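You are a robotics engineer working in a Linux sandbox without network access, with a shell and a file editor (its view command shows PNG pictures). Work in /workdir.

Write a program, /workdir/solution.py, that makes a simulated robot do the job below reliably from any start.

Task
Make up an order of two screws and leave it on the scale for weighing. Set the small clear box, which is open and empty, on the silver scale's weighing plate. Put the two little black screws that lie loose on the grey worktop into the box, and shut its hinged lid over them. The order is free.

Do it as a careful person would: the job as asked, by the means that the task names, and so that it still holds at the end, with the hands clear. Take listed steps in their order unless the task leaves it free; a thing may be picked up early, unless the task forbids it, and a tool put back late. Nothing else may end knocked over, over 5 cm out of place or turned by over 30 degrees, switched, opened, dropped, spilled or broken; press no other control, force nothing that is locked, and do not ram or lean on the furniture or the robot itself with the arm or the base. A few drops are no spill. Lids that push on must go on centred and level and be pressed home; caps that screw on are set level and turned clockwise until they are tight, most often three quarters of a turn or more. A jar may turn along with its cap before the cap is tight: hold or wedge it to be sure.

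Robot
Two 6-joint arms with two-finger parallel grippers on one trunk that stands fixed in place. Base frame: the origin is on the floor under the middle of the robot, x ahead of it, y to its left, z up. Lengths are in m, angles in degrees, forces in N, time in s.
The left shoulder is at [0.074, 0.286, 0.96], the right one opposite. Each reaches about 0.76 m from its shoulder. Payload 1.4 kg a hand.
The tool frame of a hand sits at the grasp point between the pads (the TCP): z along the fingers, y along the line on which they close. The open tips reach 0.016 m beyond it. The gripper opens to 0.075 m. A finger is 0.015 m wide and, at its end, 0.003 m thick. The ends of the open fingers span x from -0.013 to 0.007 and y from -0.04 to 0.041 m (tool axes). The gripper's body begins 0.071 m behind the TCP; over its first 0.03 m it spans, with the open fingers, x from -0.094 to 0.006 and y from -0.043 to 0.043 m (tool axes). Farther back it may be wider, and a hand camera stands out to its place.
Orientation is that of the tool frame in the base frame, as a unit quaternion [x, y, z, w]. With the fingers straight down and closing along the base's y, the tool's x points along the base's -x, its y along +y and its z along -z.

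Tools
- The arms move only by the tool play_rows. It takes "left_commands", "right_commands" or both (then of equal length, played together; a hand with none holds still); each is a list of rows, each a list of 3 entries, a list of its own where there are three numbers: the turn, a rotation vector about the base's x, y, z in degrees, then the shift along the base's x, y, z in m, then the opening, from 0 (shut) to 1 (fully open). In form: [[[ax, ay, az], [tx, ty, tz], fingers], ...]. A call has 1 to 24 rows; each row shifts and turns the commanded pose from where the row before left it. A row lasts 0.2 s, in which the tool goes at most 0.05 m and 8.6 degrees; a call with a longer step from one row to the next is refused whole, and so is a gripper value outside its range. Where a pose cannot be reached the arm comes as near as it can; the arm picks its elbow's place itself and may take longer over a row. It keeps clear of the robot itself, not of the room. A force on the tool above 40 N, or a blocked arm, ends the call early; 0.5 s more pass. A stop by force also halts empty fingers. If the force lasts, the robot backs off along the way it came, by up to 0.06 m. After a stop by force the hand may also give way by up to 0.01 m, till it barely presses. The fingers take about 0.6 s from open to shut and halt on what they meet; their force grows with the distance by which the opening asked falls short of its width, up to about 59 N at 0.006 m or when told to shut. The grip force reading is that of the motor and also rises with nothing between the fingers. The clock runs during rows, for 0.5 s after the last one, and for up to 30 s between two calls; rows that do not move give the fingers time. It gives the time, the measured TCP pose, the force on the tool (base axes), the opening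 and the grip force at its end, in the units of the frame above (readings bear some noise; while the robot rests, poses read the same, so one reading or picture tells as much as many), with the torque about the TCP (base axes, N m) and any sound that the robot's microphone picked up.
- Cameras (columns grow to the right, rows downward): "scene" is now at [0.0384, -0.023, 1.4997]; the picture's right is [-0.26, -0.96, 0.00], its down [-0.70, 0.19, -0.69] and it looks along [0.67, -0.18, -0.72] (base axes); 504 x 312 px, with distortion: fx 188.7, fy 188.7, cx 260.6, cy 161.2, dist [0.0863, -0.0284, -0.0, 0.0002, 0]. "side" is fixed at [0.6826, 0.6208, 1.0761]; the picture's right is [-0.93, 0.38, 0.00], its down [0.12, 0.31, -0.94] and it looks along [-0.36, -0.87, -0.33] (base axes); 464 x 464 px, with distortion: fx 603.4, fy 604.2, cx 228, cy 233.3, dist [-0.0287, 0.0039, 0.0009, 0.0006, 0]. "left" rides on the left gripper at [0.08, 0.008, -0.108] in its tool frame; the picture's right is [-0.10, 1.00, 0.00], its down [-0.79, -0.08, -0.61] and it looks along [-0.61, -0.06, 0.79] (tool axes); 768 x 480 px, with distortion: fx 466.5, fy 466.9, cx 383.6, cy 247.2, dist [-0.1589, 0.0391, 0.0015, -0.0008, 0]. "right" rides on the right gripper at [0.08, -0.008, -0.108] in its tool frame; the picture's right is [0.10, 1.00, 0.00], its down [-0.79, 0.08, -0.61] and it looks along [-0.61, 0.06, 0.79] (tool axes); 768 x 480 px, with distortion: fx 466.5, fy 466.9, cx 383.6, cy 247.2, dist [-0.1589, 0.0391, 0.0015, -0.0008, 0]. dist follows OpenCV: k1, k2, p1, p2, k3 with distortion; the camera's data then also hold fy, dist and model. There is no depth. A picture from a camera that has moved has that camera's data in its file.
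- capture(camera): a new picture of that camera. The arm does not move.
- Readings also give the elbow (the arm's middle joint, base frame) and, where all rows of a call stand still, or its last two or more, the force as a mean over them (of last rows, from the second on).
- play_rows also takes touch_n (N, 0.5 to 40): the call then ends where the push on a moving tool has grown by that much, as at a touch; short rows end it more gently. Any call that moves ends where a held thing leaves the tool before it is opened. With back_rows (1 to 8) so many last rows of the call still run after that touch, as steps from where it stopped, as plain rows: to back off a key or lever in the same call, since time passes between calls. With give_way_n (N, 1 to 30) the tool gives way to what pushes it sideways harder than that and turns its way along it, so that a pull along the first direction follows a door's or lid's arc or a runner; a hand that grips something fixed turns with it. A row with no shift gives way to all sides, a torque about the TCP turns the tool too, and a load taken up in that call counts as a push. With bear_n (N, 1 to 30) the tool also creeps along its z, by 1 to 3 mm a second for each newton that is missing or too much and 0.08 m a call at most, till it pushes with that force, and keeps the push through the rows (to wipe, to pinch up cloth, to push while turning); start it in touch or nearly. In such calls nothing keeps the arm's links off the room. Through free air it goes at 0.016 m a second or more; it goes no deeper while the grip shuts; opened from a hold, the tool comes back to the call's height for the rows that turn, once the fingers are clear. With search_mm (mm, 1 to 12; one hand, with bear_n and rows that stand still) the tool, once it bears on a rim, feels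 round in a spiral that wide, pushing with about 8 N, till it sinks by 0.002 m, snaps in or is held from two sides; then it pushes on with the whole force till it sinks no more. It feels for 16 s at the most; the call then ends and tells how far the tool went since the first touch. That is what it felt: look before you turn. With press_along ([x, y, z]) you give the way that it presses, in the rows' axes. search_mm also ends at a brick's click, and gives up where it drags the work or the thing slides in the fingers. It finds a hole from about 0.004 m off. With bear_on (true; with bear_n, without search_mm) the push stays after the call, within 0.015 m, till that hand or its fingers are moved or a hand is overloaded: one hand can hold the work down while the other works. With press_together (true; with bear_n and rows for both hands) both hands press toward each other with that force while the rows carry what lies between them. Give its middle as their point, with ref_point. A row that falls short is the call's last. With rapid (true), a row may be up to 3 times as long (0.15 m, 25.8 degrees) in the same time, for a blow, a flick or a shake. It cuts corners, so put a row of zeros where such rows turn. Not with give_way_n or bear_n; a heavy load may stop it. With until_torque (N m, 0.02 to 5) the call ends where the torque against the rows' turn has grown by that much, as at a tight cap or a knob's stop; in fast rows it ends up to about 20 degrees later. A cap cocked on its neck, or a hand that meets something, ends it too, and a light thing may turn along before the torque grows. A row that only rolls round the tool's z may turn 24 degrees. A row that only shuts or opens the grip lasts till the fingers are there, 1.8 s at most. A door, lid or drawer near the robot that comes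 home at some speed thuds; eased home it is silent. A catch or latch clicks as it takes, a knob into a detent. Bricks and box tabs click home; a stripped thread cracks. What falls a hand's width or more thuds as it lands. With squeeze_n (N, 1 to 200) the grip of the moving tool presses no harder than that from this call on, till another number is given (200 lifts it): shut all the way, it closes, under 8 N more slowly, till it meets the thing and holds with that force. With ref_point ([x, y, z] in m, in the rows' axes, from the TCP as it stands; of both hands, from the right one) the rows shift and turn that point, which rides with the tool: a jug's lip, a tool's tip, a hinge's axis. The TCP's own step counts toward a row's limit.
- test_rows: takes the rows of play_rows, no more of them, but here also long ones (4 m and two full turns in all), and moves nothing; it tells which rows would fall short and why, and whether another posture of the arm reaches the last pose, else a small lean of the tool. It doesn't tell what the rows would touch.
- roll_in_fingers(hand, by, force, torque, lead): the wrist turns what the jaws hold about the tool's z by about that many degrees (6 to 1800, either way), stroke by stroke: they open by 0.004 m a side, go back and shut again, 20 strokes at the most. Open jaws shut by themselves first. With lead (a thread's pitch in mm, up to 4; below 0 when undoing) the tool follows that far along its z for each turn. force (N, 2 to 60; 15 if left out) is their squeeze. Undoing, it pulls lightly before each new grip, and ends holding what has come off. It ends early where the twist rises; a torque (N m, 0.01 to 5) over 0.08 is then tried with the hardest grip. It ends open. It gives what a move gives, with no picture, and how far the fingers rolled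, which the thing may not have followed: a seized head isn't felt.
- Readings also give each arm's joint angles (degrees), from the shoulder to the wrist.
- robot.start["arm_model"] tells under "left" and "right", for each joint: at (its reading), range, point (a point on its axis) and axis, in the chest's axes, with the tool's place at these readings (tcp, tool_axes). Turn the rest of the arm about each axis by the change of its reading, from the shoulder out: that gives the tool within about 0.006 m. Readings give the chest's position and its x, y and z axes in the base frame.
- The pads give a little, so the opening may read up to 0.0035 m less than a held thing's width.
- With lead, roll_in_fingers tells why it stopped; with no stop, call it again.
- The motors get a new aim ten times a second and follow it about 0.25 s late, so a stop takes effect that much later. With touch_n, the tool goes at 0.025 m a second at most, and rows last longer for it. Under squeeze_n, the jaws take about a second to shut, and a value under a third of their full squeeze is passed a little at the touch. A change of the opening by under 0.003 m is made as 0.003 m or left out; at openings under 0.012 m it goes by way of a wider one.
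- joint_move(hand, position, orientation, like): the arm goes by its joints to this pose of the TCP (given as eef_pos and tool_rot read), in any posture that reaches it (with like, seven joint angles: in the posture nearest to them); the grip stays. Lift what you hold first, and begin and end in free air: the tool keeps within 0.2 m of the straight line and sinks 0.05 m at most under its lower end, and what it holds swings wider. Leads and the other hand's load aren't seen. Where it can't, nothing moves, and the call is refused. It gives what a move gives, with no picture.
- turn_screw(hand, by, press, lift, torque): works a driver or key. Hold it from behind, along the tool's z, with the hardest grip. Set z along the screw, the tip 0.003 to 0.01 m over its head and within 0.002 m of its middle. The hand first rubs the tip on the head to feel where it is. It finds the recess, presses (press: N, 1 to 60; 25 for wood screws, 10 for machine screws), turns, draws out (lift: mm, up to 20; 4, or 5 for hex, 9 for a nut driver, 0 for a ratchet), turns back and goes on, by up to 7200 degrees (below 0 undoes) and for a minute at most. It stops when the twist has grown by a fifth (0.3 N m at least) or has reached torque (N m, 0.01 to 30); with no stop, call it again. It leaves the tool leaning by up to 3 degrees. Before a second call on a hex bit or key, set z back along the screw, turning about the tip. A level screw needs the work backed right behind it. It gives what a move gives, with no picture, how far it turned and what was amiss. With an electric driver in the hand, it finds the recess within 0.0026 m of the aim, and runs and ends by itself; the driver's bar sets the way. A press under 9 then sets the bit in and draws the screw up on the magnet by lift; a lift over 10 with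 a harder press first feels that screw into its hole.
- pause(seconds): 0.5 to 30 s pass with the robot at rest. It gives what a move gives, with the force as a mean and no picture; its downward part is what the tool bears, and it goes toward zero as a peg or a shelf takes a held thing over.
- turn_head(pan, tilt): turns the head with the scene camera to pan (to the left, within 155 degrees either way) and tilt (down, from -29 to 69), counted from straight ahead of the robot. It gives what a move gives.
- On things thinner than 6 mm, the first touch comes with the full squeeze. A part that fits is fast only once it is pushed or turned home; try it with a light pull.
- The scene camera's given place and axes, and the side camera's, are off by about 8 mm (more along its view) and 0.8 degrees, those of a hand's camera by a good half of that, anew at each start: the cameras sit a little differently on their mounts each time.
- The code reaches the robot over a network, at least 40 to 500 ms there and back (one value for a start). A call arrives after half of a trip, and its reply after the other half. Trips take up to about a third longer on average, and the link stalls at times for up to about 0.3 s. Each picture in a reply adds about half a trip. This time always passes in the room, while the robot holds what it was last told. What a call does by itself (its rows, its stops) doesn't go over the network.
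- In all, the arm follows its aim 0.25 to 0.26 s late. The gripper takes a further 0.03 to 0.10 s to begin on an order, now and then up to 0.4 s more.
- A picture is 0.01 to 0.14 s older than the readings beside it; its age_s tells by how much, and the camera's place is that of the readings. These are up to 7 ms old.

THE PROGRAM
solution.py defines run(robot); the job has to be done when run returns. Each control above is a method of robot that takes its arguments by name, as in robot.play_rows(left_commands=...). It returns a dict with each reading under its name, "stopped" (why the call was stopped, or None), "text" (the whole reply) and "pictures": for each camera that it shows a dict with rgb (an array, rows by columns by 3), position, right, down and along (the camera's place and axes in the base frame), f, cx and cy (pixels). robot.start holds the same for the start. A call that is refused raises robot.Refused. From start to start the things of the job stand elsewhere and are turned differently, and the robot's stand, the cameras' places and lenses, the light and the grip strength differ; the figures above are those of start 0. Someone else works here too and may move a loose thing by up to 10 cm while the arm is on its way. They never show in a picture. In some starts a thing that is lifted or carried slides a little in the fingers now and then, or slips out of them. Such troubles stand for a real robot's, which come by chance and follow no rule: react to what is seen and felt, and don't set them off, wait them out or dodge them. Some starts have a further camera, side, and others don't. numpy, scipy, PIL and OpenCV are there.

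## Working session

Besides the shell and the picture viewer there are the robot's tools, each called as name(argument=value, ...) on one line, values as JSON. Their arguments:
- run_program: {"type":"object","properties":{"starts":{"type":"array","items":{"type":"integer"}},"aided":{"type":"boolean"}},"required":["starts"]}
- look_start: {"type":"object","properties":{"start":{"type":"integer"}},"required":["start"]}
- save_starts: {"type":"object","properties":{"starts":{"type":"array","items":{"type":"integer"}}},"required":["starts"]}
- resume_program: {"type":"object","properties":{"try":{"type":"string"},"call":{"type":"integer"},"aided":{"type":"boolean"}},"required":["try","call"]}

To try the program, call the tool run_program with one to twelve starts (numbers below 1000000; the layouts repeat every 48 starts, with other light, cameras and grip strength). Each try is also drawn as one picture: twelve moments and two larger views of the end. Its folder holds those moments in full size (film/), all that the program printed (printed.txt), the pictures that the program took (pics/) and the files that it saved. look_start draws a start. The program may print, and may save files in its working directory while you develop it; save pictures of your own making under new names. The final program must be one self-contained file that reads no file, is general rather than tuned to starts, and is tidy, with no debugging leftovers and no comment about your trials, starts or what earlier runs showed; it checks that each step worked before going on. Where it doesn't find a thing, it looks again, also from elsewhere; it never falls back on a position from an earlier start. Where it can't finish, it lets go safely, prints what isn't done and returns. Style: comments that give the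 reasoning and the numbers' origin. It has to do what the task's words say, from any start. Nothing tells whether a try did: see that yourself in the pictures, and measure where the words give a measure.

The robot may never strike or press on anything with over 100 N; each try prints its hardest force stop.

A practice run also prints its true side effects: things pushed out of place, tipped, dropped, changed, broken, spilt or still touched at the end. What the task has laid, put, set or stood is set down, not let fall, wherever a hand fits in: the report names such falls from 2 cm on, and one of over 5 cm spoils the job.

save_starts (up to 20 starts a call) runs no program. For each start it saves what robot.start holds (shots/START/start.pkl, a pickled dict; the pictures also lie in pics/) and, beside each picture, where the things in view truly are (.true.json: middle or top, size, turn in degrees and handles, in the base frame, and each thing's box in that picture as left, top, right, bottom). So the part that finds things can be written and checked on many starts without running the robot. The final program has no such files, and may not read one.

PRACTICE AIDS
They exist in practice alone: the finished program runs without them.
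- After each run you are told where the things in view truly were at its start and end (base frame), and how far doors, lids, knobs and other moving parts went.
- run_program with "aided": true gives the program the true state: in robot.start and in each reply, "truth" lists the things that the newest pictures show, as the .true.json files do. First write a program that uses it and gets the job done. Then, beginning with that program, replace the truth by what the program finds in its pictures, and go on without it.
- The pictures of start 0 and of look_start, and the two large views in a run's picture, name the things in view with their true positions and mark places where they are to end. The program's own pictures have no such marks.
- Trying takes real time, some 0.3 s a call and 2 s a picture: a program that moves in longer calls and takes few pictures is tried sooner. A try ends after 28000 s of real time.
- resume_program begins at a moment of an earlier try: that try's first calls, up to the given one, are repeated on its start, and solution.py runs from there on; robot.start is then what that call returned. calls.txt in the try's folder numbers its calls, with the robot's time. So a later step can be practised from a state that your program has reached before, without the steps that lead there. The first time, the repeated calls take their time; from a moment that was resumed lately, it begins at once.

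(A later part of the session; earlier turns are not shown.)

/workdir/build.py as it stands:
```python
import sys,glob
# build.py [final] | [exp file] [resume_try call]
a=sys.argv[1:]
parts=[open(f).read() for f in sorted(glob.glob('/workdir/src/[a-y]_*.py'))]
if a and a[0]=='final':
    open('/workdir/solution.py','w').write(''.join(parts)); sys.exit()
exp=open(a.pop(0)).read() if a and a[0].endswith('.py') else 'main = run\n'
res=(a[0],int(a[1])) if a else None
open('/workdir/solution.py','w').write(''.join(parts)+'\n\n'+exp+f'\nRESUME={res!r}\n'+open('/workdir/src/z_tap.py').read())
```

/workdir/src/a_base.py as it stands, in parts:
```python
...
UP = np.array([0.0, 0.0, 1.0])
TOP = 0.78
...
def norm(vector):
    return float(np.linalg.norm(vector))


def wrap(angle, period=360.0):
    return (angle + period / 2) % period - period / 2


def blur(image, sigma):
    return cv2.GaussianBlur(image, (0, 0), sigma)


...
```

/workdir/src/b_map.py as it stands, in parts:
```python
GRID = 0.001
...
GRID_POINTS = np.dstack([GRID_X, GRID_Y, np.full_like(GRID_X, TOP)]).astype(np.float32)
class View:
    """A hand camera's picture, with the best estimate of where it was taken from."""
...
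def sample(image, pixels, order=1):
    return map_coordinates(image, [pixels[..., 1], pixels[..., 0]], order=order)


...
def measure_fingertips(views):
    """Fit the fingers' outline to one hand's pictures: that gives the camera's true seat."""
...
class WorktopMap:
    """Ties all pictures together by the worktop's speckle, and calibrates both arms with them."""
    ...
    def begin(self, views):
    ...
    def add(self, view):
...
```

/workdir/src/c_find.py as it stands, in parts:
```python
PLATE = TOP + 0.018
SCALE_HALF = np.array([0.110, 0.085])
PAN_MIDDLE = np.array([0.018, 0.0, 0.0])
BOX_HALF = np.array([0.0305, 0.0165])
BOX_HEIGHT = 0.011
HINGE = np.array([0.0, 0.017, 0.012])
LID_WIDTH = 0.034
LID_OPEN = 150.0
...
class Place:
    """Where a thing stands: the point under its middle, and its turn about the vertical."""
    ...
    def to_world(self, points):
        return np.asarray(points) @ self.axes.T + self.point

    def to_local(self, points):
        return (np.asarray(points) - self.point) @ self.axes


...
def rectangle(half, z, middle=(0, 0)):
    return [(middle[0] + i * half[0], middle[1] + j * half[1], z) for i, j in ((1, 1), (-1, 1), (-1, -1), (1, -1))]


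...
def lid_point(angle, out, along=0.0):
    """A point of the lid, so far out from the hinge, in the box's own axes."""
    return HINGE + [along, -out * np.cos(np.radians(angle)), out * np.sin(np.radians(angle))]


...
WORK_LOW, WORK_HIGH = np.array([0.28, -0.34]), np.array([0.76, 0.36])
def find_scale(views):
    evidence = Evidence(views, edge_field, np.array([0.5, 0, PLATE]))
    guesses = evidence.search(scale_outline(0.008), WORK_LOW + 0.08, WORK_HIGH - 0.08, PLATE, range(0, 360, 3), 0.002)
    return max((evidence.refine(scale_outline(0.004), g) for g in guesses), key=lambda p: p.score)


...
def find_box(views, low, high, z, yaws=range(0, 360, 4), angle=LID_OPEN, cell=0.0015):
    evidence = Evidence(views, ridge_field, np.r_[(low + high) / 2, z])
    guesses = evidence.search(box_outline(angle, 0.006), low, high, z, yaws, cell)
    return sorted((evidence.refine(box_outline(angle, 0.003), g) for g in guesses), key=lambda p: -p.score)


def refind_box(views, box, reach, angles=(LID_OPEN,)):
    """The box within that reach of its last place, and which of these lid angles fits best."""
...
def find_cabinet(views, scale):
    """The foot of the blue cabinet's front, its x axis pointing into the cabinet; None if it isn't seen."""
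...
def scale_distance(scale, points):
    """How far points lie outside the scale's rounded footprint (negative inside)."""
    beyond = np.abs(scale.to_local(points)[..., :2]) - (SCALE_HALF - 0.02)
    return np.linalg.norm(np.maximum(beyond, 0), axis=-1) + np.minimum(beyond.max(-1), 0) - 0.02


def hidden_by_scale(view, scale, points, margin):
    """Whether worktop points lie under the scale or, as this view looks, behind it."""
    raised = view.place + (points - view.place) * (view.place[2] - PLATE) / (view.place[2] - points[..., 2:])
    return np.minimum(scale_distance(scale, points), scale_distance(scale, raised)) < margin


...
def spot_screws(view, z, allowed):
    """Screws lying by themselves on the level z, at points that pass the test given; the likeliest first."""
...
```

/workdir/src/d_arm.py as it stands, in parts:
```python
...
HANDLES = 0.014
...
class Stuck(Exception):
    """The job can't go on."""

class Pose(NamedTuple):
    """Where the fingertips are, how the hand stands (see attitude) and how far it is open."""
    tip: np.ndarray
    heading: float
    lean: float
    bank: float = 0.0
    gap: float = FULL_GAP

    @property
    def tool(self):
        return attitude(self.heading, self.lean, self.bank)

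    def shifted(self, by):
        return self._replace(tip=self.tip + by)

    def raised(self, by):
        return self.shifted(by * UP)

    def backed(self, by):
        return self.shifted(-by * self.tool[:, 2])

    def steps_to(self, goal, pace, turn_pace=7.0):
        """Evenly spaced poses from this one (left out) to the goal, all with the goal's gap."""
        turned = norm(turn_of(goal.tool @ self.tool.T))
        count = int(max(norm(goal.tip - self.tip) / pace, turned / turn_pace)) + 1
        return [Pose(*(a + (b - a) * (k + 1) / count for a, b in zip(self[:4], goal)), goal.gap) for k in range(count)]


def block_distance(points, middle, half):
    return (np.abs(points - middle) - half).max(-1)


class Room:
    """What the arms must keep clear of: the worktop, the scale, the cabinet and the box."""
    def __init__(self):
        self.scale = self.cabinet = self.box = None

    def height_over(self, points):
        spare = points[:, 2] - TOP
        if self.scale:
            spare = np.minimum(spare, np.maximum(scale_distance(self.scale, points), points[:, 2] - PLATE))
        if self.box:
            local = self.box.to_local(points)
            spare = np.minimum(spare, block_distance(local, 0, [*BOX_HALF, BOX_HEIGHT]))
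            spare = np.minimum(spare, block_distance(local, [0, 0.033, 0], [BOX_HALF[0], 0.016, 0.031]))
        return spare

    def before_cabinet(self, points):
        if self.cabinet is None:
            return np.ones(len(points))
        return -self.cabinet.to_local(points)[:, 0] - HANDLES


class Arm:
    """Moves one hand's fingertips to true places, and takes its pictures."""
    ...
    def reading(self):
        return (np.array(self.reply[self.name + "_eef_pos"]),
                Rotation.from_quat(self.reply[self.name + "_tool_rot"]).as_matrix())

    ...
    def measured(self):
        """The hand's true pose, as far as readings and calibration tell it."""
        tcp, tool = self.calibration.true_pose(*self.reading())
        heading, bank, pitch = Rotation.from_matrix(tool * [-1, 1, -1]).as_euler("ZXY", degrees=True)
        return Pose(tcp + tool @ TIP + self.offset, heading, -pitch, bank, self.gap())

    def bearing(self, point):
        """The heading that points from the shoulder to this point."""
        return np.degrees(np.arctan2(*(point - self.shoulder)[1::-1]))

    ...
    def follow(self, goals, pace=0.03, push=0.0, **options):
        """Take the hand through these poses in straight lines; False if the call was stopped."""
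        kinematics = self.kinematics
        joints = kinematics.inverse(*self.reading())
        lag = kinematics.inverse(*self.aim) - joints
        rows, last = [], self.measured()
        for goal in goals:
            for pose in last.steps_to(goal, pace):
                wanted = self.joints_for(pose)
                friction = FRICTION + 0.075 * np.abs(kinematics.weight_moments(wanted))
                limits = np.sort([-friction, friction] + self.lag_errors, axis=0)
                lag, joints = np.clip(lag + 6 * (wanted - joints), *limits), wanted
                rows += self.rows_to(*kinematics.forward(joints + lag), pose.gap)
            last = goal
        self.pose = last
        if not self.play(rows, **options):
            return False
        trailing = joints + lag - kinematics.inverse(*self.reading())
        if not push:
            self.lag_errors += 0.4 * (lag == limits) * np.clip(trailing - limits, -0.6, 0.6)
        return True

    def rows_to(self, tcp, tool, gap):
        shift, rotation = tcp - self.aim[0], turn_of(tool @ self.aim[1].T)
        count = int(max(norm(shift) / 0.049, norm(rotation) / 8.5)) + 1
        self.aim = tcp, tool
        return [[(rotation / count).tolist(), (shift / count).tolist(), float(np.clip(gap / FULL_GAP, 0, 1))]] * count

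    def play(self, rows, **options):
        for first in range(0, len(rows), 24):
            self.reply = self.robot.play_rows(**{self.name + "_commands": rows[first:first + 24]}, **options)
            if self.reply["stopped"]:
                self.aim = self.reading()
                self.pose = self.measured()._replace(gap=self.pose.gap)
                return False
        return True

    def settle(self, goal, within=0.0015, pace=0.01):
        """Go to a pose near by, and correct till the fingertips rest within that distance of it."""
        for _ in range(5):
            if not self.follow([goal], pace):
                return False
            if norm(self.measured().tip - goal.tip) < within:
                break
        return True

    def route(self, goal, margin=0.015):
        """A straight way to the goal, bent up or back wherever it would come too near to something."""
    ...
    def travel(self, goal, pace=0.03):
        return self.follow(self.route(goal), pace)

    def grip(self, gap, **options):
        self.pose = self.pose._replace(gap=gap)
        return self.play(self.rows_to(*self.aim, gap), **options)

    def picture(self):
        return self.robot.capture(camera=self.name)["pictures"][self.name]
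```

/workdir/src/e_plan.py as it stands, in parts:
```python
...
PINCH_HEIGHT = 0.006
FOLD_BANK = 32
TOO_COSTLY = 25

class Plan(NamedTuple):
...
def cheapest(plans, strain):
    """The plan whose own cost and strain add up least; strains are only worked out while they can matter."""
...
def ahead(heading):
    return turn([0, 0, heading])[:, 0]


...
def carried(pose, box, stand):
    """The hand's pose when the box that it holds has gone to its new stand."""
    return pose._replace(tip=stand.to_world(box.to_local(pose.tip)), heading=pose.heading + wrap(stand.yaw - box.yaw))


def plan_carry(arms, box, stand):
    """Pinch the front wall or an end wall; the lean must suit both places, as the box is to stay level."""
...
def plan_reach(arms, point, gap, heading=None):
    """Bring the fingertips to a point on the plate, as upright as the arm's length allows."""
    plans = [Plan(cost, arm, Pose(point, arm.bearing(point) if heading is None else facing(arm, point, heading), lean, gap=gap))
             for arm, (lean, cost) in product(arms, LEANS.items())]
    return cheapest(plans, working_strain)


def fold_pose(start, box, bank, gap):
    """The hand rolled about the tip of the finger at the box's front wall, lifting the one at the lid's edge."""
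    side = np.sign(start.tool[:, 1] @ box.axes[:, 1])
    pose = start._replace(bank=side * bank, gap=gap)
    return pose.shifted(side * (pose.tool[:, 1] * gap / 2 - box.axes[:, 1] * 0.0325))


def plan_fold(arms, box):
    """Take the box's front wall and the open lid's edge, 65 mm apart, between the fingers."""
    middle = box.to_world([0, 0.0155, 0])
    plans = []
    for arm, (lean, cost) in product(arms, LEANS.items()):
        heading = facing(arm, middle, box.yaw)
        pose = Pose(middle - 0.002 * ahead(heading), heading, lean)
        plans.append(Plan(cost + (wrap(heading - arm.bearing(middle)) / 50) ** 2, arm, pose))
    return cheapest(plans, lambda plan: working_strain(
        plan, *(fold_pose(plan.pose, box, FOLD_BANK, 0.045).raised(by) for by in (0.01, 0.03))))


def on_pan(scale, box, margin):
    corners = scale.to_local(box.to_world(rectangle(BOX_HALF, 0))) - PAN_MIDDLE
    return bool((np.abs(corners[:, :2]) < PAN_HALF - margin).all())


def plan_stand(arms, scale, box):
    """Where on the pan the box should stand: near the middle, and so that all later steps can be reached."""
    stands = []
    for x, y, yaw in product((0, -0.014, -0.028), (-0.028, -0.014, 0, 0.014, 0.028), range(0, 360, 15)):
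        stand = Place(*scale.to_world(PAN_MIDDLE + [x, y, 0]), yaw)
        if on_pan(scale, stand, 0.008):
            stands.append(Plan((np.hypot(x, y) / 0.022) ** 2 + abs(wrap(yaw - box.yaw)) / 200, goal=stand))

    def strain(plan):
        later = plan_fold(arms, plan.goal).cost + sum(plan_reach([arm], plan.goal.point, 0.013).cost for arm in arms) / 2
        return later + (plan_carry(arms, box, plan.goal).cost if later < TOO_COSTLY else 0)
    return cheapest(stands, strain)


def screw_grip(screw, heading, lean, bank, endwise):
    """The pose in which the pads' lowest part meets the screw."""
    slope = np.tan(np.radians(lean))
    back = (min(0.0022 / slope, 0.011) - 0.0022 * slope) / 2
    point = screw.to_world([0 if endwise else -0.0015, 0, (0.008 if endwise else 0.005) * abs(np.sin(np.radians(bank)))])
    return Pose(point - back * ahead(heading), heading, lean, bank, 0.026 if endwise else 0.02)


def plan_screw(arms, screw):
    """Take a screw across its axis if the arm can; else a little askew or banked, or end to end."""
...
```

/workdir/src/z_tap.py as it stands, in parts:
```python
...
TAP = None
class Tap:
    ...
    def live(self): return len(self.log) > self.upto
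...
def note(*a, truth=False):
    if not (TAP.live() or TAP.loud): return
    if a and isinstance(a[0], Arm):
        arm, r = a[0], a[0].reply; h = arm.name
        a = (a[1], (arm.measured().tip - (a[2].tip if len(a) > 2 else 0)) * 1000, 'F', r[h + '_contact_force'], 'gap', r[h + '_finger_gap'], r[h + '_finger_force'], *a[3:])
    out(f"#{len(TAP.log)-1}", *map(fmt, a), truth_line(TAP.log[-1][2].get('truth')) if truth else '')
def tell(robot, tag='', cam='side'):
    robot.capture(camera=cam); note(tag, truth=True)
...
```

View /workdir/v/a.png

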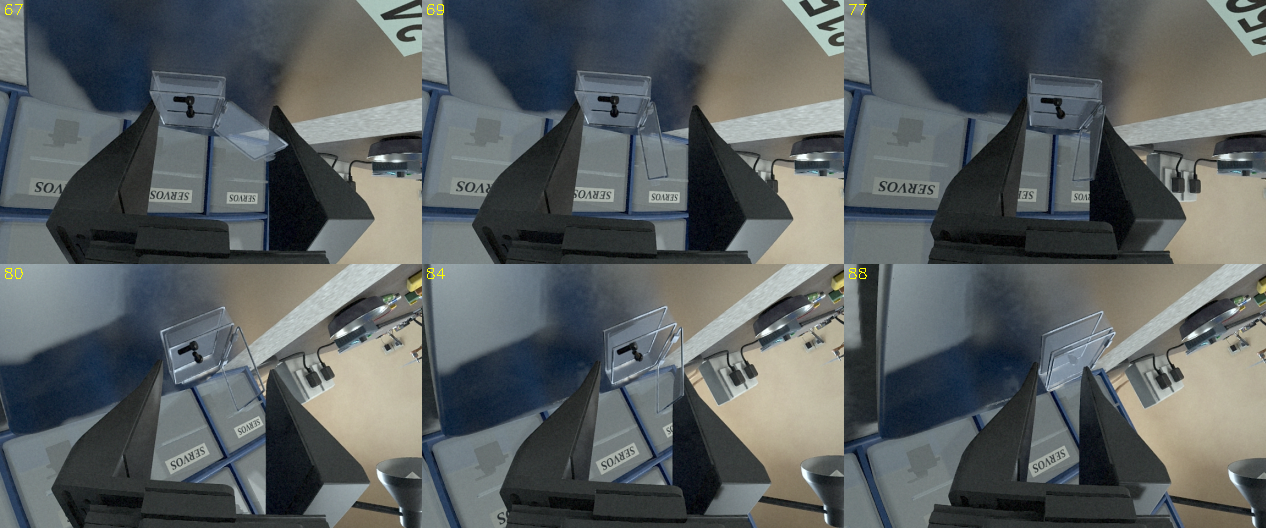

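```bash
cd /workdir && cp -r src src_v1 && python3 - <<'EOF'
import re
p='src/d_arm.py'; s=open(p).read()
s=s.replace('''class Pose(NamedTuple):''','''class Setback(Exception):
    """A step went wrong; the job takes stock and tries again."""


class Pose(NamedTuple):''')
s=s.replace('''        self.scale = self.cabinet = self.box = None
''','''        self.scale = self.cabinet = self.box = None
        self.lid = LID_OPEN
''')
s=s.replace('''            local = self.box.to_local(points)
            spare = np.minimum(spare, block_distance(local, 0, [*BOX_HALF, BOX_HEIGHT]))
            spare = np.minimum(spare, block_distance(local, [0, 0.033, 0], [BOX_HALF[0], 0.016, 0.031]))
''','''            local, (_, out, high) = self.box.to_local(points), lid_point(self.lid, LID_WIDTH)
            tray = block_distance(local, 0, [*BOX_HALF, BOX_HEIGHT])
            lid = block_distance(local, [0, (out + HINGE[1]) / 2, 0], [BOX_HALF[0], abs(out - HINGE[1]) / 2, high])
            spare = np.minimum(spare, np.minimum(tray, lid) - 0.001)
''')
s=s.replace('''        """Take the hand through these poses in straight lines; False if the call was stopped."""''','''        """Take the hand through these poses in straight lines."""''')
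s=s.replace('''        if not self.play(rows, **options):
            return False
''','''        self.play(rows, **options)
''')
s=s.replace('''-0.6, 0.6)
        return True
''','''-0.6, 0.6)
''')
s=s.replace('''            if self.reply["stopped"]:
                self.aim = self.reading()
                self.pose = self.measured()._replace(gap=self.pose.gap)
                return False
        return True
''','''            if self.reply["stopped"]:
                self.aim = self.reading()
                self.pose = self.measured()._replace(gap=self.pose.gap)
                raise Setback(self.reply["stopped"])
''')
s=s.replace('''            if not self.follow([goal], pace):
                return False
            if norm(self.measured().tip - goal.tip) < within:
                break
        return True
''','''            self.follow([goal], pace)
            if norm(self.measured().tip - goal.tip) < within:
                break
''')
s=s.replace("        return self.follow(self.route(goal), pace)","        self.follow(self.route(goal), pace)")
s=s.replace("        return self.play(self.rows_to(*self.aim, gap), **options)","        self.play(self.rows_to(*self.aim, gap), **options)")
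open(p,'w').write(s)

p='src/e_plan.py'; s=open(p).read()
s=s.replace('''FOLD_BANK = 32
''','''FOLD_BANK = 30
FOLD_SHIFT = np.array([0.0, 0.013, 0.0])
''')
s=s.replace('''def fold_pose(start, box, bank, gap):
    """The hand rolled about the tip of the finger at the box's front wall, lifting the one at the lid's edge."""
    side = np.sign(start.tool[:, 1] @ box.axes[:, 1])
    pose = start._replace(bank=side * bank, gap=gap)
    return pose.shifted(side * (pose.tool[:, 1] * gap / 2 - box.axes[:, 1] * 0.0325))
''','''def slid(box):
    """Where the box stands once the fingers have pushed its lid upright."""
    return Place(*box.to_world(FOLD_SHIFT), box.yaw)


def fold_pose(level, box, gap):
    """The hand rolled about the tip of the finger at the box's front wall, lifting the one behind the lid."""
    side = np.sign(level.tool[:, 1] @ box.axes[:, 1])
    pose = level._replace(bank=side * FOLD_BANK, gap=gap)
    front = box.to_world([box.to_local(level.tip)[0], -BOX_HALF[1] - 0.001, 0])
    return pose._replace(tip=front + side * pose.tool[:, 1] * gap / 2)
''')
s=s.replace('''*(fold_pose(plan.pose, box, FOLD_BANK, 0.045).raised(by) for by in (0.01, 0.03))))''','''*(fold_pose(plan.pose, slid(box), 0.045).raised(by) for by in (0.01, 0.03))))''')
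a=s.index('def plan_stand'); b=s.index('def screw_grip')
s=s[:a]+'''def plan_stand(arms, scale, box):
    """Where on the pan the box should stand: near the middle, and so that all later steps can be reached."""
    stands = []
    for x, y in product((0, -0.014, -0.028), (-0.028, -0.014, 0, 0.014, 0.028)):
        point = scale.to_world(PAN_MIDDLE + [x, y, 0])
        filling = sum(plan_reach([arm], point, 0.013).cost for arm in arms) / 2
        for stand in (Place(*point, yaw) for yaw in range(0, 360, 15)):
            if on_pan(scale, stand, 0.008) and on_pan(scale, slid(stand), 0.008):
                off = norm((stand.point + slid(stand).point) / 2 - scale.to_world(PAN_MIDDLE))
                stands.append(Plan(filling + (off / 0.022) ** 2 + abs(wrap(stand.yaw - box.yaw)) / 200, goal=stand))

    def strain(plan):
        folding = plan_fold(arms, plan.goal).cost
        return folding + (plan_carry(arms, box, plan.goal).cost if folding < TOO_COSTLY else 0)
    return cheapest(stands, strain)


'''+s[b:]
open(p,'w').write(s)
EOF
cat > src/f_job.py <<'EOF'


# Left hand's fingertips, heading, lean and gap; the right hand's are mirrored.
SURVEY = [((0.33, 0.20, 0.96), 0, -5, 0.075), ((0.42, 0.22, 0.92), 0, 15, 0.03), ((0.40, 0.12, 0.93), -15, 0, 0.01)]
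LOOKOUTS = [np.array([x, y, TOP]) for x in (0.40, 0.53, 0.66) for y in (-0.24, -0.08, 0.08, 0.24)]
SURE_BOX = 0.3
SURE_SCREW = 0.82
SCREWS = 2
MOST_STEPS = 30
LID_ANGLES = range(0, 151, 10)


def feasible(plan, what):
    if plan.cost >= TOO_COSTLY:
        raise Stuck(f"no arm can reach to {what}")
    return plan


class Job:
    def __init__(self, robot):
        self.robot, self.room = robot, Room()
        self.arms = [Arm(robot, name, self.room) for name in ("right", "left")]
        self.map = WorktopMap([arm.calibration for arm in self.arms])
        self.arm = self.arms[0]
        self.expected_box = np.array([0.53, -0.15, TOP])
        self.expected_screw = None
        self.loose = []
        self.lifted = self.released = 0
        self.filled = self.latched = False

    def work(self):
        self.survey()
        for _ in range(MOST_STEPS):
            try:
                if self.room.box is None:
                    self.seek_box()
                elif not self.box_on_plate():
                    self.set_box_on_plate()
                elif not self.filled:
                    self.fill_box()
                elif not self.latched:
                    self.shut_lid()
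                else:
                    return
            except Setback as setback:
                note('SETBACK', setback, truth=True)
                self.withdraw()
        raise Stuck("too many steps went wrong")

    def box_on_plate(self):
        box = self.room.box
        return box is not None and box.point[2] == PLATE and on_pan(self.room.scale, box, 0)

    # Moving and looking

    def park(self, arm):
        if norm(arm.pose.tip - arm.parking.tip) > 0.01:
            arm.travel(arm.parking._replace(gap=arm.pose.gap), 0.04)

    def bring(self, arm, pose):
        """Take one hand to a pose, with the other out of its way, and look from there."""
        if arm is not self.arm:
            self.park(self.arm)
        self.arm = arm
        arm.travel(pose, 0.035)
        return self.look()

    def look(self):
        arm = self.arm
        view = View(arm.picture(), arm.calibration, arm.gap())
        self.map.add(view)
        arm.offset = np.zeros(3)
        if view.matches >= 40:
            arm.offset = view.place + view.axes @ arm.calibration.tip_seen - arm.measured().tip
        note('look', arm.name[0], view.matches, arm.offset * 1000, truth=True)
        return view

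    def rise(self, height):
        """Lift the hand straight up till it has truly got that high: short lifts can stick."""
        arm = self.arm
        now = arm.measured()
        if now.tip[2] < height:
            arm.settle(now._replace(gap=arm.pose.gap).raised(height - now.tip[2]), 0.005)

    def withdraw(self):
        """Set down whatever the hand holds, and lift it clear."""
        arm = self.arm
        now = arm.measured()
        level = PLATE if self.room.scale and scale_distance(self.room.scale, now.tip) < 0 else TOP
        for _ in range(3):
            try:
                if arm.pose.gap == 0:
                    if arm.gap() > 0.0008:
                        arm.follow([now._replace(gap=0).raised(level + PINCH_HEIGHT - now.tip[2])], 0.008, push=True)
                    arm.grip(0.012)
                arm.load = np.zeros((0, 3))
                return self.rise(level + 0.04)
            except Setback:
                continue

    def lookouts(self, spots):
        """Pictures of these spots in turn, each from both arms where they can see it."""
        for spot in spots:
            for arm in sorted(self.arms, key=lambda arm: norm(arm.shoulder - spot)):
                heading = arm.bearing(spot)
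                poses = (Pose(spot - back * ahead(heading) + 0.1 * UP, heading, 0) for back in (0.06, 0.1, 0.14, 0.18))
                pose = next((pose for pose in poses if arm.strain(pose) < 1), None)
                if pose and spot[1] * arm.side > -0.15:
                    yield self.bring(arm, pose)

    def search_from(self, point):
        return self.lookouts([point] + sorted(LOOKOUTS, key=lambda spot: norm(spot - point)))

    # Finding the things

    def survey(self):
        views, room = [], self.room
        self.park(self.arms[1])
        for arm in self.arms:
            shots = []
            for tip, heading, lean, gap in SURVEY:
                arm.follow([Pose(np.array(tip) * [1, arm.side, 1], heading * arm.side, lean, gap=gap)], 0.045)
                shots.append((arm.picture(), arm.calibration, arm.gap()))
            quality = measure_fingertips([View(*shot) for shot in shots])
            note('tips', round(quality, 2))
            views += [View(*shot) for shot in shots]
            self.park(arm)
        self.map.begin(views)
        room.scale = find_scale(views)
        room.cabinet = find_cabinet(views, room.scale)
        self.spot_box(views[:3])
        for view in views:
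            self.spot_loose_screws(view)
        note([v.matches for v in views], 'scale', room.scale, 'cab', room.cabinet, 'box', room.box, 'scr', *self.loose)

    def spot_box(self, views):
        """Look for the box anywhere in these pictures, on the worktop or on the scale."""
        room = self.room
        corners = room.scale.to_world(rectangle(SCALE_HALF, 0))[:, :2]
        found = find_box(views, WORK_LOW, WORK_HIGH, TOP, angle=room.lid)
        found = [box for box in found if scale_distance(room.scale, box.point) > 0]
        if all(box.score < SURE_BOX for box in found):
            found = find_box(views, corners.min(0), corners.max(0), PLATE, angle=room.lid)
            found = [box for box in found if scale_distance(room.scale, box.point) < 0]
        note('spot_box', *found[:2])
        if found and found[0].score >= SURE_BOX:
            room.box = found[0]

    def seek_box(self):
        for view in self.search_from(self.expected_box):
            self.spot_box([view])
            if self.room.box:
                return
        raise Stuck("the box wasn't found")

    def check_box(self, view, reach=0.015):
        """Measure the box anew from close by."""
        room = self.room
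        self.expected_box = room.box.point
        box, lid = refind_box([view], room.box, reach, (room.lid,))
        note('box', box)
        if box.score < SURE_BOX:
            room.box = None
            raise Setback("the box isn't where it was")
        room.box = box
        return box

    def spot_loose_screws(self, view):
        room = self.room
        speckled = cv2.blur(view.worktop.astype(np.float32), (50, 50))

        def on_worktop(points):
            cells = (points[:, :2] - GRID_POINTS[0, 0, :2]) / GRID
            return ((sample(speckled, cells) > 0.25) & (room.before_cabinet(points) > -HANDLES)
                    & ~hidden_by_scale(view, room.scale, points, 0.002))
        seen = [screw for screw in spot_screws(view, TOP, on_worktop) if screw.score >= SURE_SCREW]
        for screw in seen:
            same = [s for s in self.loose if norm(s.point - screw.point) < 0.012]
            self.loose = [s for s in self.loose if s not in same] + [max(same + [screw], key=lambda s: s.score)]
        return seen

    # The box

    def set_box_on_plate(self):
        room = self.room
        stand = feasible(plan_stand(self.arms, room.scale, room.box), "carry the box").goal
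        plan = plan_carry(self.arms, room.box, stand)
        arm = plan.arm
        note('stand', stand, 'carry', plan)
        box = self.check_box(self.bring(arm, plan.pose.backed(0.035)))
        grip = feasible(plan_carry([arm], box, stand), "the box").pose
        arm.settle(grip.backed(0.015), 0.002)
        arm.settle(grip, 0.002)
        note(arm, 'down', grip)
        arm.grip(0.0)
        note(arm, 'shut', grip)
        if not 0.0008 < arm.gap() < 0.004:
            arm.grip(0.012)
            raise Setback("the box's wall isn't between the fingers")
        grip = grip._replace(tip=np.r_[grip.tip[:2], arm.measured().tip[2]], gap=0.0)
        corners = np.r_[rectangle(BOX_HALF, 0), [lid_point(room.lid, LID_WIDTH, s * BOX_HALF[0]) for s in (-1, 1)]]
        room.box, arm.load = None, (box.to_world(corners) - grip.tip) @ grip.tool
        down = carried(grip, box, stand)
        try:
            arm.follow([grip.raised(PLATE + 0.012 - box.point[2])], 0.015)
            arm.travel(down.raised(0.015), 0.025)
            note(arm, 'over pan', down)
            arm.follow([down.raised(-0.004)], 0.006, push=True)
            note(arm, 'down', down)
        finally:
            self.expected_box = np.r_[arm.measured().tip[:2], TOP]
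        arm.grip(0.012)
        room.box, arm.load = stand, np.zeros((0, 3))
        self.rise(PLATE + 0.04)
        self.check_box(self.look(), 0.02)

    # The screws

    def fill_box(self):
        if self.released >= SCREWS:
            self.filled = True
            return
        if not self.loose:
            for view in self.search_from(self.expected_screw if self.expected_screw is not None else LOOKOUTS[4]):
                if self.spot_loose_screws(view):
                    break
            else:
                raise Stuck("a screw wasn't found")
        self.pick_screw(min(self.loose, key=lambda s: norm(s.point - self.arm.shoulder) - 2 * s.score))
        self.drop_screw()

    def pick_screw(self, screw):
        plan = plan_screw(self.arms, screw)
        note('screw', screw, plan)
        self.loose.remove(screw)
        self.expected_screw = screw.point
        arm = feasible(plan, "a screw").arm
        view = self.bring(arm, plan.pose.backed(0.035))
        seen = [s for s in self.spot_loose_screws(view) if norm(s.point - screw.point) < 0.015]
        note(*seen)
        if not seen:
            raise Setback("the screw isn't where it was")
        screw = seen[0]
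        self.loose = [s for s in self.loose if norm(s.point - screw.point) > 0.015]
        plan = feasible(plan_screw([arm], screw), "a screw")
        grip = plan.pose
        arm.settle(grip.raised(0.009))
        arm.follow([grip.raised(-0.002)], 0.004, push=True)
        note(arm, 'down', grip)
        self.look()
        arm.grip(0.0)
        note(arm, 'shut', grip)
        if not (0.007 < arm.gap() < 0.013 if plan.goal[1] else 0.0015 < arm.gap() < 0.0065):
            arm.grip(grip.gap)
            raise Setback("the screw isn't gripped as meant")
        self.lifted += 1
        arm.follow([grip._replace(gap=0.0).raised(0.022)], 0.01)

    def drop_screw(self):
        arm, room = self.arm, self.room
        along = (0.012, -0.012)[self.released % 2]
        try:
            drop = feasible(plan_reach([arm], room.box.to_world([along, 0, 0.006]), 0.0), "the box").pose
            arm.travel(drop.raised(0.032).shifted(-0.012 * ahead(drop.heading)), 0.025)
            box = self.check_box(self.look())
            drop = drop._replace(tip=box.to_world([along, 0, 0.006]) - 0.003 * ahead(drop.heading))
            arm.settle(drop.raised(0.014))
            arm.follow([drop], 0.005)
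            note(arm, 'in', drop)
        finally:
            self.expected_screw = np.r_[arm.measured().tip[:2], TOP]
        if arm.gap() < 0.0015:
            raise Setback("the screw has left the fingers")
        arm.grip(max(0.012, arm.gap() + 0.005))
        self.released += 1
        self.rise(PLATE + 0.04)
        self.check_box(self.look())

    # The lid

    def shut_lid(self):
        room = self.room
        plan = feasible(plan_fold(self.arms, room.box), "the lid")
        arm = plan.arm
        note('fold', plan)
        box = self.check_box(self.bring(arm, plan.pose.backed(0.045)))
        level = feasible(plan_fold([arm], box), "the lid").pose
        arm.settle(level.raised(0.03), 0.002)
        arm.follow([level], 0.008, push=True)
        note(arm, 'down', level)
        arm.grip(0.06, squeeze_n=2)
        arm.grip(0.04)
        note(arm, 'upright', level)
        tell(self.robot, cam=arm.name)
        room.box = box = slid(box)
        room.lid = 85
        arm.grip(0.062)
        arm.follow([fold_pose(level, box, 0.062)], 0.005, push=True)
        for gap in (0.052, 0.044, 0.036, 0.028, 0.022, 0.017):
            arm.follow([fold_pose(level, box, gap)], 0.005, push=True)
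            note(arm, f'fold {gap}', arm.pose)
            if "click" in arm.reply.get("heard", ""):
                self.latched, room.lid = True, 0
                break
        arm.follow([fold_pose(level, box, gap + 0.012).shifted(0.003 * (UP - box.axes[:, 1]))], 0.005, squeeze_n=200)
        self.rise(PLATE + 0.055)
        self.check_box(self.bring(arm, level.backed(0.045)))


def run(robot):
    job = Job(robot)
    try:
        job.work()
    except (Stuck, robot.Refused) as trouble:
        print("Not done:", trouble)
        job.withdraw()
    for arm in job.arms:
        job.park(arm)
EOF
python3 - <<'EOF'
p='/workdir/src/z_tap.py'; s=open(p).read()
s=s.replace("""    if not (TAP.live() or TAP.loud): return
""","""    if not (TAP.live() or TAP.loud): return
    if a and a[0] == 'SETBACK' and TAP.robot is not None: print(f'#{len(TAP.log)-1}', str(a[1])[:70])
""")
open(p,'w').write(s)
EOF
python3 build.py && python3 t6.py 8 3 42 18 45 2>&1 | cut -c1-220
```

```text
8 6s off[-14 -14] y15 carry r h-5 l28 c0.3 fold r h15 l28 c0.4 drop [28, 28] | r h-27 l20 c1.4 | l h-107 l20 c1.4
3 21s off[0 0] y150 carry r h-12 l45 c3.3 fold l h-30 l28 c0.4 drop [40, 20] | r h63 l20 c1.4 | l h77 l20 c1.6
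42 21s off[0 0] y15 carry r h32 l45 c5.2 fold r h15 l28 c0.4 drop [28, 20] | r h0 l20 c1.4 | l h-91 l20 c1.1
18 13s off[-14 -14] y135 carry r h-49 l45 c4.4 fold l h-45 l40 c1.2 drop [45, 28] | l h51 l20 c1.4 | l h-70 l28 c2.7 b10 (0, False)
45 13s off[-28 -28] y135 carry r h-58 l45 c4.0 fold l h-45 l45 c2.6 drop [28, 40] | r h6 l20 c1.2 | l h45 l40 c6.2 b-20 (-10, False)
```

run_program(starts=[8,0,3,42], aided=true)

```text
start 8: the program ran to its end; ended at 149 s after 83 calls; force stops 0; side effects: none; picture: runs/018_start8/film.png
truly, at the start (base frame, m): clear screw box middle [0.55, -0.114, 0.785], turned -5.0 degrees; kitchen scale pan top [0.574, 0.01, 0.798], turned -90.0 degrees; motor screw middle [0.447, -0.112, 0.783], turned 153.0 degrees; screw box top [0.55, -0.114, 0.784], turned -5.0 degrees; motor screw middle [0.452, 0.131, 0.783], turned -107.0 degrees; screw box lid middle [0.553, -0.082, 0.8], turned to 150.0 degrees (shut 0.0, open 150.0); kitchen scale tare button middle [0.47, -0.045, 0.799], slid to -0.0 (shut 0.0, open 0.002); kitchen scale middle [0.556, 0.01, 0.789], turned -90.0 degrees; top drawer middle [0.561, 0.01, 0.668], slid to 0.0 (shut 0.0, open 0.365)
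truly, at the end (base frame, m): clear screw box middle [0.572, 0.035, 0.803], turned 27.0 degrees; kitchen scale pan top [0.574, 0.01, 0.798], turned -90.0 degrees; motor screw middle [0.582, 0.035, 0.805], turned -149.0 degrees; screw box top [0.572, 0.035, 0.802], turned 27.0 degrees; motor screw middle [0.564, 0.022, 0.805], turned -32.0 degrees; screw box lid middle [0.572, 0.035, 0.81], turned to 0.0 degrees (shut 0.0, open 150.0); sprung minus contact middle [0.418, 0.549, 0.776], slid to -0.0 (shut 0.0, open 0.005); bench brush middle [0.3, 0.59, 0.764], turned -80.0 degrees; test button middle [0.463, 0.543, 0.771], slid to -0.0 (shut 0.0, open 0.003); kitchen scale tare button middle [0.47, -0.045, 0.799], slid to -0.0 (shut 0.0, open 0.002); cell tester middle [0.45, 0.57, 0.765], turned -99.0 degrees; steel parts dish middle [0.595, 0.45, 0.767], turned -90.0 degrees; aa battery middle [0.544, 0.55, 0.757], turned -70.0 degrees; kitchen scale middle [0.556, 0.01, 0.789], turned -90.0 degrees
truly, parts that move: screw box lid turns from 0 (shut) to 150 (open) degrees: 150 at the start, 0 to 150 on the way, 0 at the end; kitchen scale tare button slides from 0 (shut) to 2 (open) mm: -0 at the start, -0 to -0 on the way, -0 at the end; top drawer slides from 0 (shut) to 365 (open) mm: 0 at the start, 0 to 0 on the way, 0 at the end; sprung minus contact slides from 0 (shut) to 5 (open) mm: -0 at the start, -0 to -0 on the way, -0 at the end; test button slides from 0 (shut) to 3 (open) mm: -0 at the start, -0 to -0 on the way, -0 at the end; top right parts cabinet drawer slides from 0 (shut) to 125 (open) mm: 0 at the start, 0 to 0 on the way, 0 at the end; middle right parts cabinet drawer slides from 0 (shut) to 125 (open) mm: 0 at the start, 0 to 0 on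 the way, 0 at the end; bottom right parts cabinet drawer slides from 0 (shut) to 125 (open) mm: 0 at the start, 0 to 0 on the way, 0 at the end

start 0: the program ran to its end; ended at 159 s after 78 calls; force stops 0; side effects: none; picture: runs/018_start0/film.png
truly, at the start (base frame, m): clear screw box middle [0.462, -0.147, 0.785], turned 20.0 degrees; kitchen scale pan top [0.515, 0.01, 0.798], turned -90.0 degrees; motor screw middle [0.355, -0.183, 0.783], turned 120.0 degrees; screw box top [0.462, -0.147, 0.784], turned 20.0 degrees; motor screw middle [0.438, 0.198, 0.783], turned -37.0 degrees; screw box lid middle [0.451, -0.117, 0.8], turned to 150.0 degrees (shut 0.0, open 150.0); kitchen scale tare button middle [0.411, -0.045, 0.799], slid to -0.0 (shut 0.0, open 0.002); kitchen scale middle [0.497, 0.01, 0.789], turned -90.0 degrees; top drawer middle [0.511, 0.01, 0.668], slid to 0.0 (shut 0.0, open 0.365); top second parts cabinet drawer middle [0.715, 0.058, 1.015], slid to 0.0 (shut 0.0, open 0.125); middle second parts cabinet drawer middle [0.715, 0.058, 0.917], slid to 0.0 (shut 0.0, open 0.125); top third parts cabinet drawer middle [0.715, -0.039, 1.015], slid to 0.0 (shut 0.0, open 0.125)
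truly, at the end (base frame, m): clear screw box middle [0.512, 0.017, 0.803], turned 13.0 degrees; kitchen scale pan top [0.515, 0.01, 0.798], turned -90.0 degrees; motor screw middle [0.526, 0.008, 0.804], turned -158.0 degrees; screw box top [0.512, 0.017, 0.802], turned 13.0 degrees; motor screw middle [0.5, 0.008, 0.805], turned -36.0 degrees; screw box lid middle [0.512, 0.017, 0.81], turned to -0.0 degrees (shut 0.0, open 150.0); kitchen scale tare button middle [0.411, -0.045, 0.799], slid to -0.0 (shut 0.0, open 0.002); bench brush middle [0.25, 0.59, 0.764], turned -80.0 degrees; cell tester middle [0.4, 0.57, 0.765], turned -99.0 degrees; steel parts dish middle [0.545, 0.45, 0.767], turned -90.0 degrees; kitchen scale middle [0.497, 0.01, 0.789], turned -90.0 degrees; motor screw middle [0.688, 0.155, 0.892], turned -70.0 degrees; aa battery middle [0.523, 0.588, 0.757], turned 8.0 degrees; aa battery middle [0.5, 0.616, 0.757], turned -18.0 degrees; battery pack middle [0.395, 0.67, 0.764], turned 13.0 degrees; top left parts cabinet drawer middle [0.715, 0.155, 1.015], slid to 0.0 (shut 0.0, open 0.125)
truly, parts that move: screw box lid turns from 0 (shut) to 150 (open) degrees: 150 at the start, 0 to 150 on the way, -0 at the end; kitchen scale tare button slides from 0 (shut) to 2 (open) mm: -0 at the start, -0 to -0 on the way, -0 at the end; top drawer slides from 0 (shut) to 365 (open) mm: 0 at the start, 0 to 0 on the way, 0 at the end; top second parts cabinet drawer slides from 0 (shut) to 125 (open) mm: 0 at the start, 0 to 0 on the way, 0 at the end; middle second parts cabinet drawer slides from 0 (shut) to 125 (open) mm: 0 at the start, 0 to 0 on the way, 0 at the end; top third parts cabinet drawer slides from 0 (shut) to 125 (open) mm: 0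 at the start, 0 to 0 on the way, 0 at the end; top right parts cabinet drawer slides from 0 (shut) to 125 (open) mm: 0 at the start, 0 to 0 on the way, 0 at the end; middle right parts cabinet drawer slides from 0 (shut) to 125 (open) mm: 0 at the start, 0 to 0 on the way, 0 at the end

start 3: the program ran to its end; ended at 18 s after 15 calls; force stops 0; side effects: none; picture: runs/018_start3/film.png
truly, at the start (base frame, m): clear screw box middle [0.6, -0.083, 0.785], turned 78.0 degrees; kitchen scale pan top [0.528, 0.113, 0.798], turned -90.0 degrees; motor screw middle [0.48, -0.125, 0.783], turned -117.0 degrees; screw box top [0.6, -0.083, 0.784], turned 78.0 degrees; motor screw middle [0.558, 0.264, 0.783], turned 77.0 degrees; screw box lid middle [0.568, -0.077, 0.8], turned to 150.0 degrees (shut 0.0, open 150.0); kitchen scale tare button middle [0.424, 0.058, 0.799], slid to -0.0 (shut 0.0, open 0.002); kitchen scale middle [0.51, 0.113, 0.789], turned -90.0 degrees; top drawer middle [0.561, 0.06, 0.668], slid to 0.0 (shut 0.0, open 0.365); top second parts cabinet drawer middle [0.765, 0.108, 1.015], slid to 0.0 (shut 0.0, open 0.125)
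truly, at the end (base frame, m): clear screw box middle [0.6, -0.083, 0.785], turned 78.0 degrees; kitchen scale pan top [0.528, 0.113, 0.798], turned -90.0 degrees; motor screw middle [0.48, -0.125, 0.783], turned -117.0 degrees; screw box top [0.6, -0.083, 0.784], turned 78.0 degrees; motor screw middle [0.558, 0.264, 0.783], turned 77.0 degrees; screw box lid middle [0.568, -0.077, 0.8], turned to 150.0 degrees (shut 0.0, open 150.0); kitchen scale tare button middle [0.424, 0.058, 0.799], slid to -0.0 (shut 0.0, open 0.002); kitchen scale middle [0.51, 0.113, 0.789], turned -90.0 degrees; sprung minus contact middle [0.418, 0.599, 0.776], slid to -0.0 (shut 0.0, open 0.005); test button middle [0.463, 0.593, 0.771], slid to -0.0 (shut 0.0, open 0.003); bench brush middle [0.3, 0.64, 0.764], turned -80.0 degrees; cell tester middle [0.45, 0.62, 0.765], turned -99.0 degrees; steel parts dish middle [0.595, 0.5, 0.767], turned -90.0 degrees
truly, parts that move: screw box lid turns from 0 (shut) to 150 (open) degrees: 150 at the start, 150 to 150 on the way, 150 at the end; kitchen scale tare button slides from 0 (shut) to 2 (open) mm: -0 at the start, -0 to -0 on the way, -0 at the end; top drawer slides from 0 (shut) to 365 (open) mm: 0 at the start, 0 to 0 on the way, 0 at the end; top second parts cabinet drawer slides from 0 (shut) to 125 (open) mm: 0 at the start, 0 to 0 on the way, 0 at the end; sprung minus contact slides from 0 (shut) to 5 (open) mm: -0 at the start, -0 to -0 on the way, -0 at the end; test button slides from 0 (shut) to 3 (open) mm: -0 at the start, -0 to -0 on the way, -0 at the end; top right parts cabinet drawer slides from 0 (shut) to 125 (open) mm: 0 at the start, 0 to 0 on the way, 0 at the end; middle right parts cabinet drawer slides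 from 0 (shut) to 125 (open) mm: 0 at the start, 0 to 0 on the way, 0 at the end
Not done: no arm can reach to carry the box

start 42: the program ran to its end; ended at 284 s after 131 calls; force stops 0; side effects: none; picture: runs/018_start42/film.png
truly, at the start (base frame, m): clear screw box middle [0.595, -0.181, 0.785], turned 32.0 degrees; kitchen scale pan top [0.526, 0.01, 0.798], turned -90.0 degrees; motor screw middle [0.489, -0.237, 0.783], turned 180.0 degrees; screw box top [0.595, -0.181, 0.784], turned 32.0 degrees; motor screw middle [0.407, 0.243, 0.783], turned 89.0 degrees; screw box lid middle [0.578, -0.154, 0.8], turned to 150.0 degrees (shut 0.0, open 150.0); kitchen scale tare button middle [0.422, -0.045, 0.799], slid to -0.0 (shut 0.0, open 0.002); kitchen scale middle [0.508, 0.01, 0.789], turned -90.0 degrees; top right parts cabinet drawer middle [0.715, -0.136, 1.015], slid to 0.0 (shut 0.0, open 0.125); middle right parts cabinet drawer middle [0.715, -0.136, 0.917], slid to 0.0 (shut 0.0, open 0.125); top drawer middle [0.511, 0.01, 0.668], slid to 0.0 (shut 0.0, open 0.365); top third parts cabinet drawer middle [0.715, -0.039, 1.015], slid to 0.0 (shut 0.0, open 0.125); bottom right parts cabinet drawer middle [0.715, -0.136, 0.82], slid to 0.0 (shut 0.0, open 0.125); middle third parts cabinet drawer middle [0.715, -0.039, 0.917], slid to 0.0 (shut 0.0, open 0.125); small servo middle [0.697, -0.041, 0.806], turned -80.0 degrees; top second parts cabinet drawer middle [0.715, 0.058, 1.015], slid to 0.0 (shut 0.0, open 0.125)
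truly, at the end (base frame, m): clear screw box middle [0.53, 0.017, 0.803], turned 20.0 degrees; kitchen scale pan top [0.526, 0.01, 0.798], turned -90.0 degrees; motor screw middle [0.537, 0.02, 0.805], turned -137.0 degrees; screw box top [0.53, 0.017, 0.802], turned 20.0 degrees; motor screw middle [0.51, 0.015, 0.805], turned 153.0 degrees; screw box lid middle [0.519, 0.048, 0.818], turned to 150.0 degrees (shut 0.0, open 150.0); kitchen scale tare button middle [0.422, -0.045, 0.799], slid to -0.0 (shut 0.0, open 0.002); test button middle [0.413, 0.543, 0.771], slid to -0.0 (shut 0.0, open 0.003); bench brush middle [0.25, 0.59, 0.764], turned -80.0 degrees; cell tester middle [0.4, 0.57, 0.765], turned -99.0 degrees; steel parts dish middle [0.545, 0.45, 0.767], turned -90.0 degrees; aa battery middle [0.494, 0.55, 0.757], turned -70.0 degrees; kitchen scale middle [0.508, 0.01, 0.789], turned -90.0 degrees; aa battery middle [0.523, 0.588, 0.757], turned 8.0 degrees; battery pack middle [0.395, 0.67, 0.764], turned 13.0 degrees; aa battery middle [0.5, 0.616, 0.757], turned -18.0 degrees
truly, parts that move: screw box lid turns from 0 (shut) to 150 (open) degrees: 150 at the start, 150 to 150 on the way, 150 at the end; kitchen scale tare button slides from 0 (shut) to 2 (open) mm: -0 at the start, -0 to -0 on the way, -0 at the end; top right parts cabinet drawer slides from 0 (shut) to 125 (open) mm: 0 at the start, 0 to 0 on the way, 0 at the end; middle right parts cabinet drawer slides from 0 (shut) to 125 (open) mm: 0 at the start, 0 to 0 on the way, 0 at the end; top drawer slides from 0 (shut) to 365 (open) mm: 0 at the start, 0 to 0 on the way, 0 at the end; top third parts cabinet drawer slides from 0 (shut) to 125 (open) mm: 0 at the start, 0 to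 0 on the way, 0 at the end; bottom right parts cabinet drawer slides from 0 (shut) to 125 (open) mm: 0 at the start, 0 to 0 on the way, 0 at the end; middle third parts cabinet drawer slides from 0 (shut) to 125 (open) mm: 0 at the start, 0 to 0 on the way, 0 at the end
#17 the box isn't where it was
#66 the box isn't where it was
#89 the screw isn't where it was
Not done: a screw wasn't found
```

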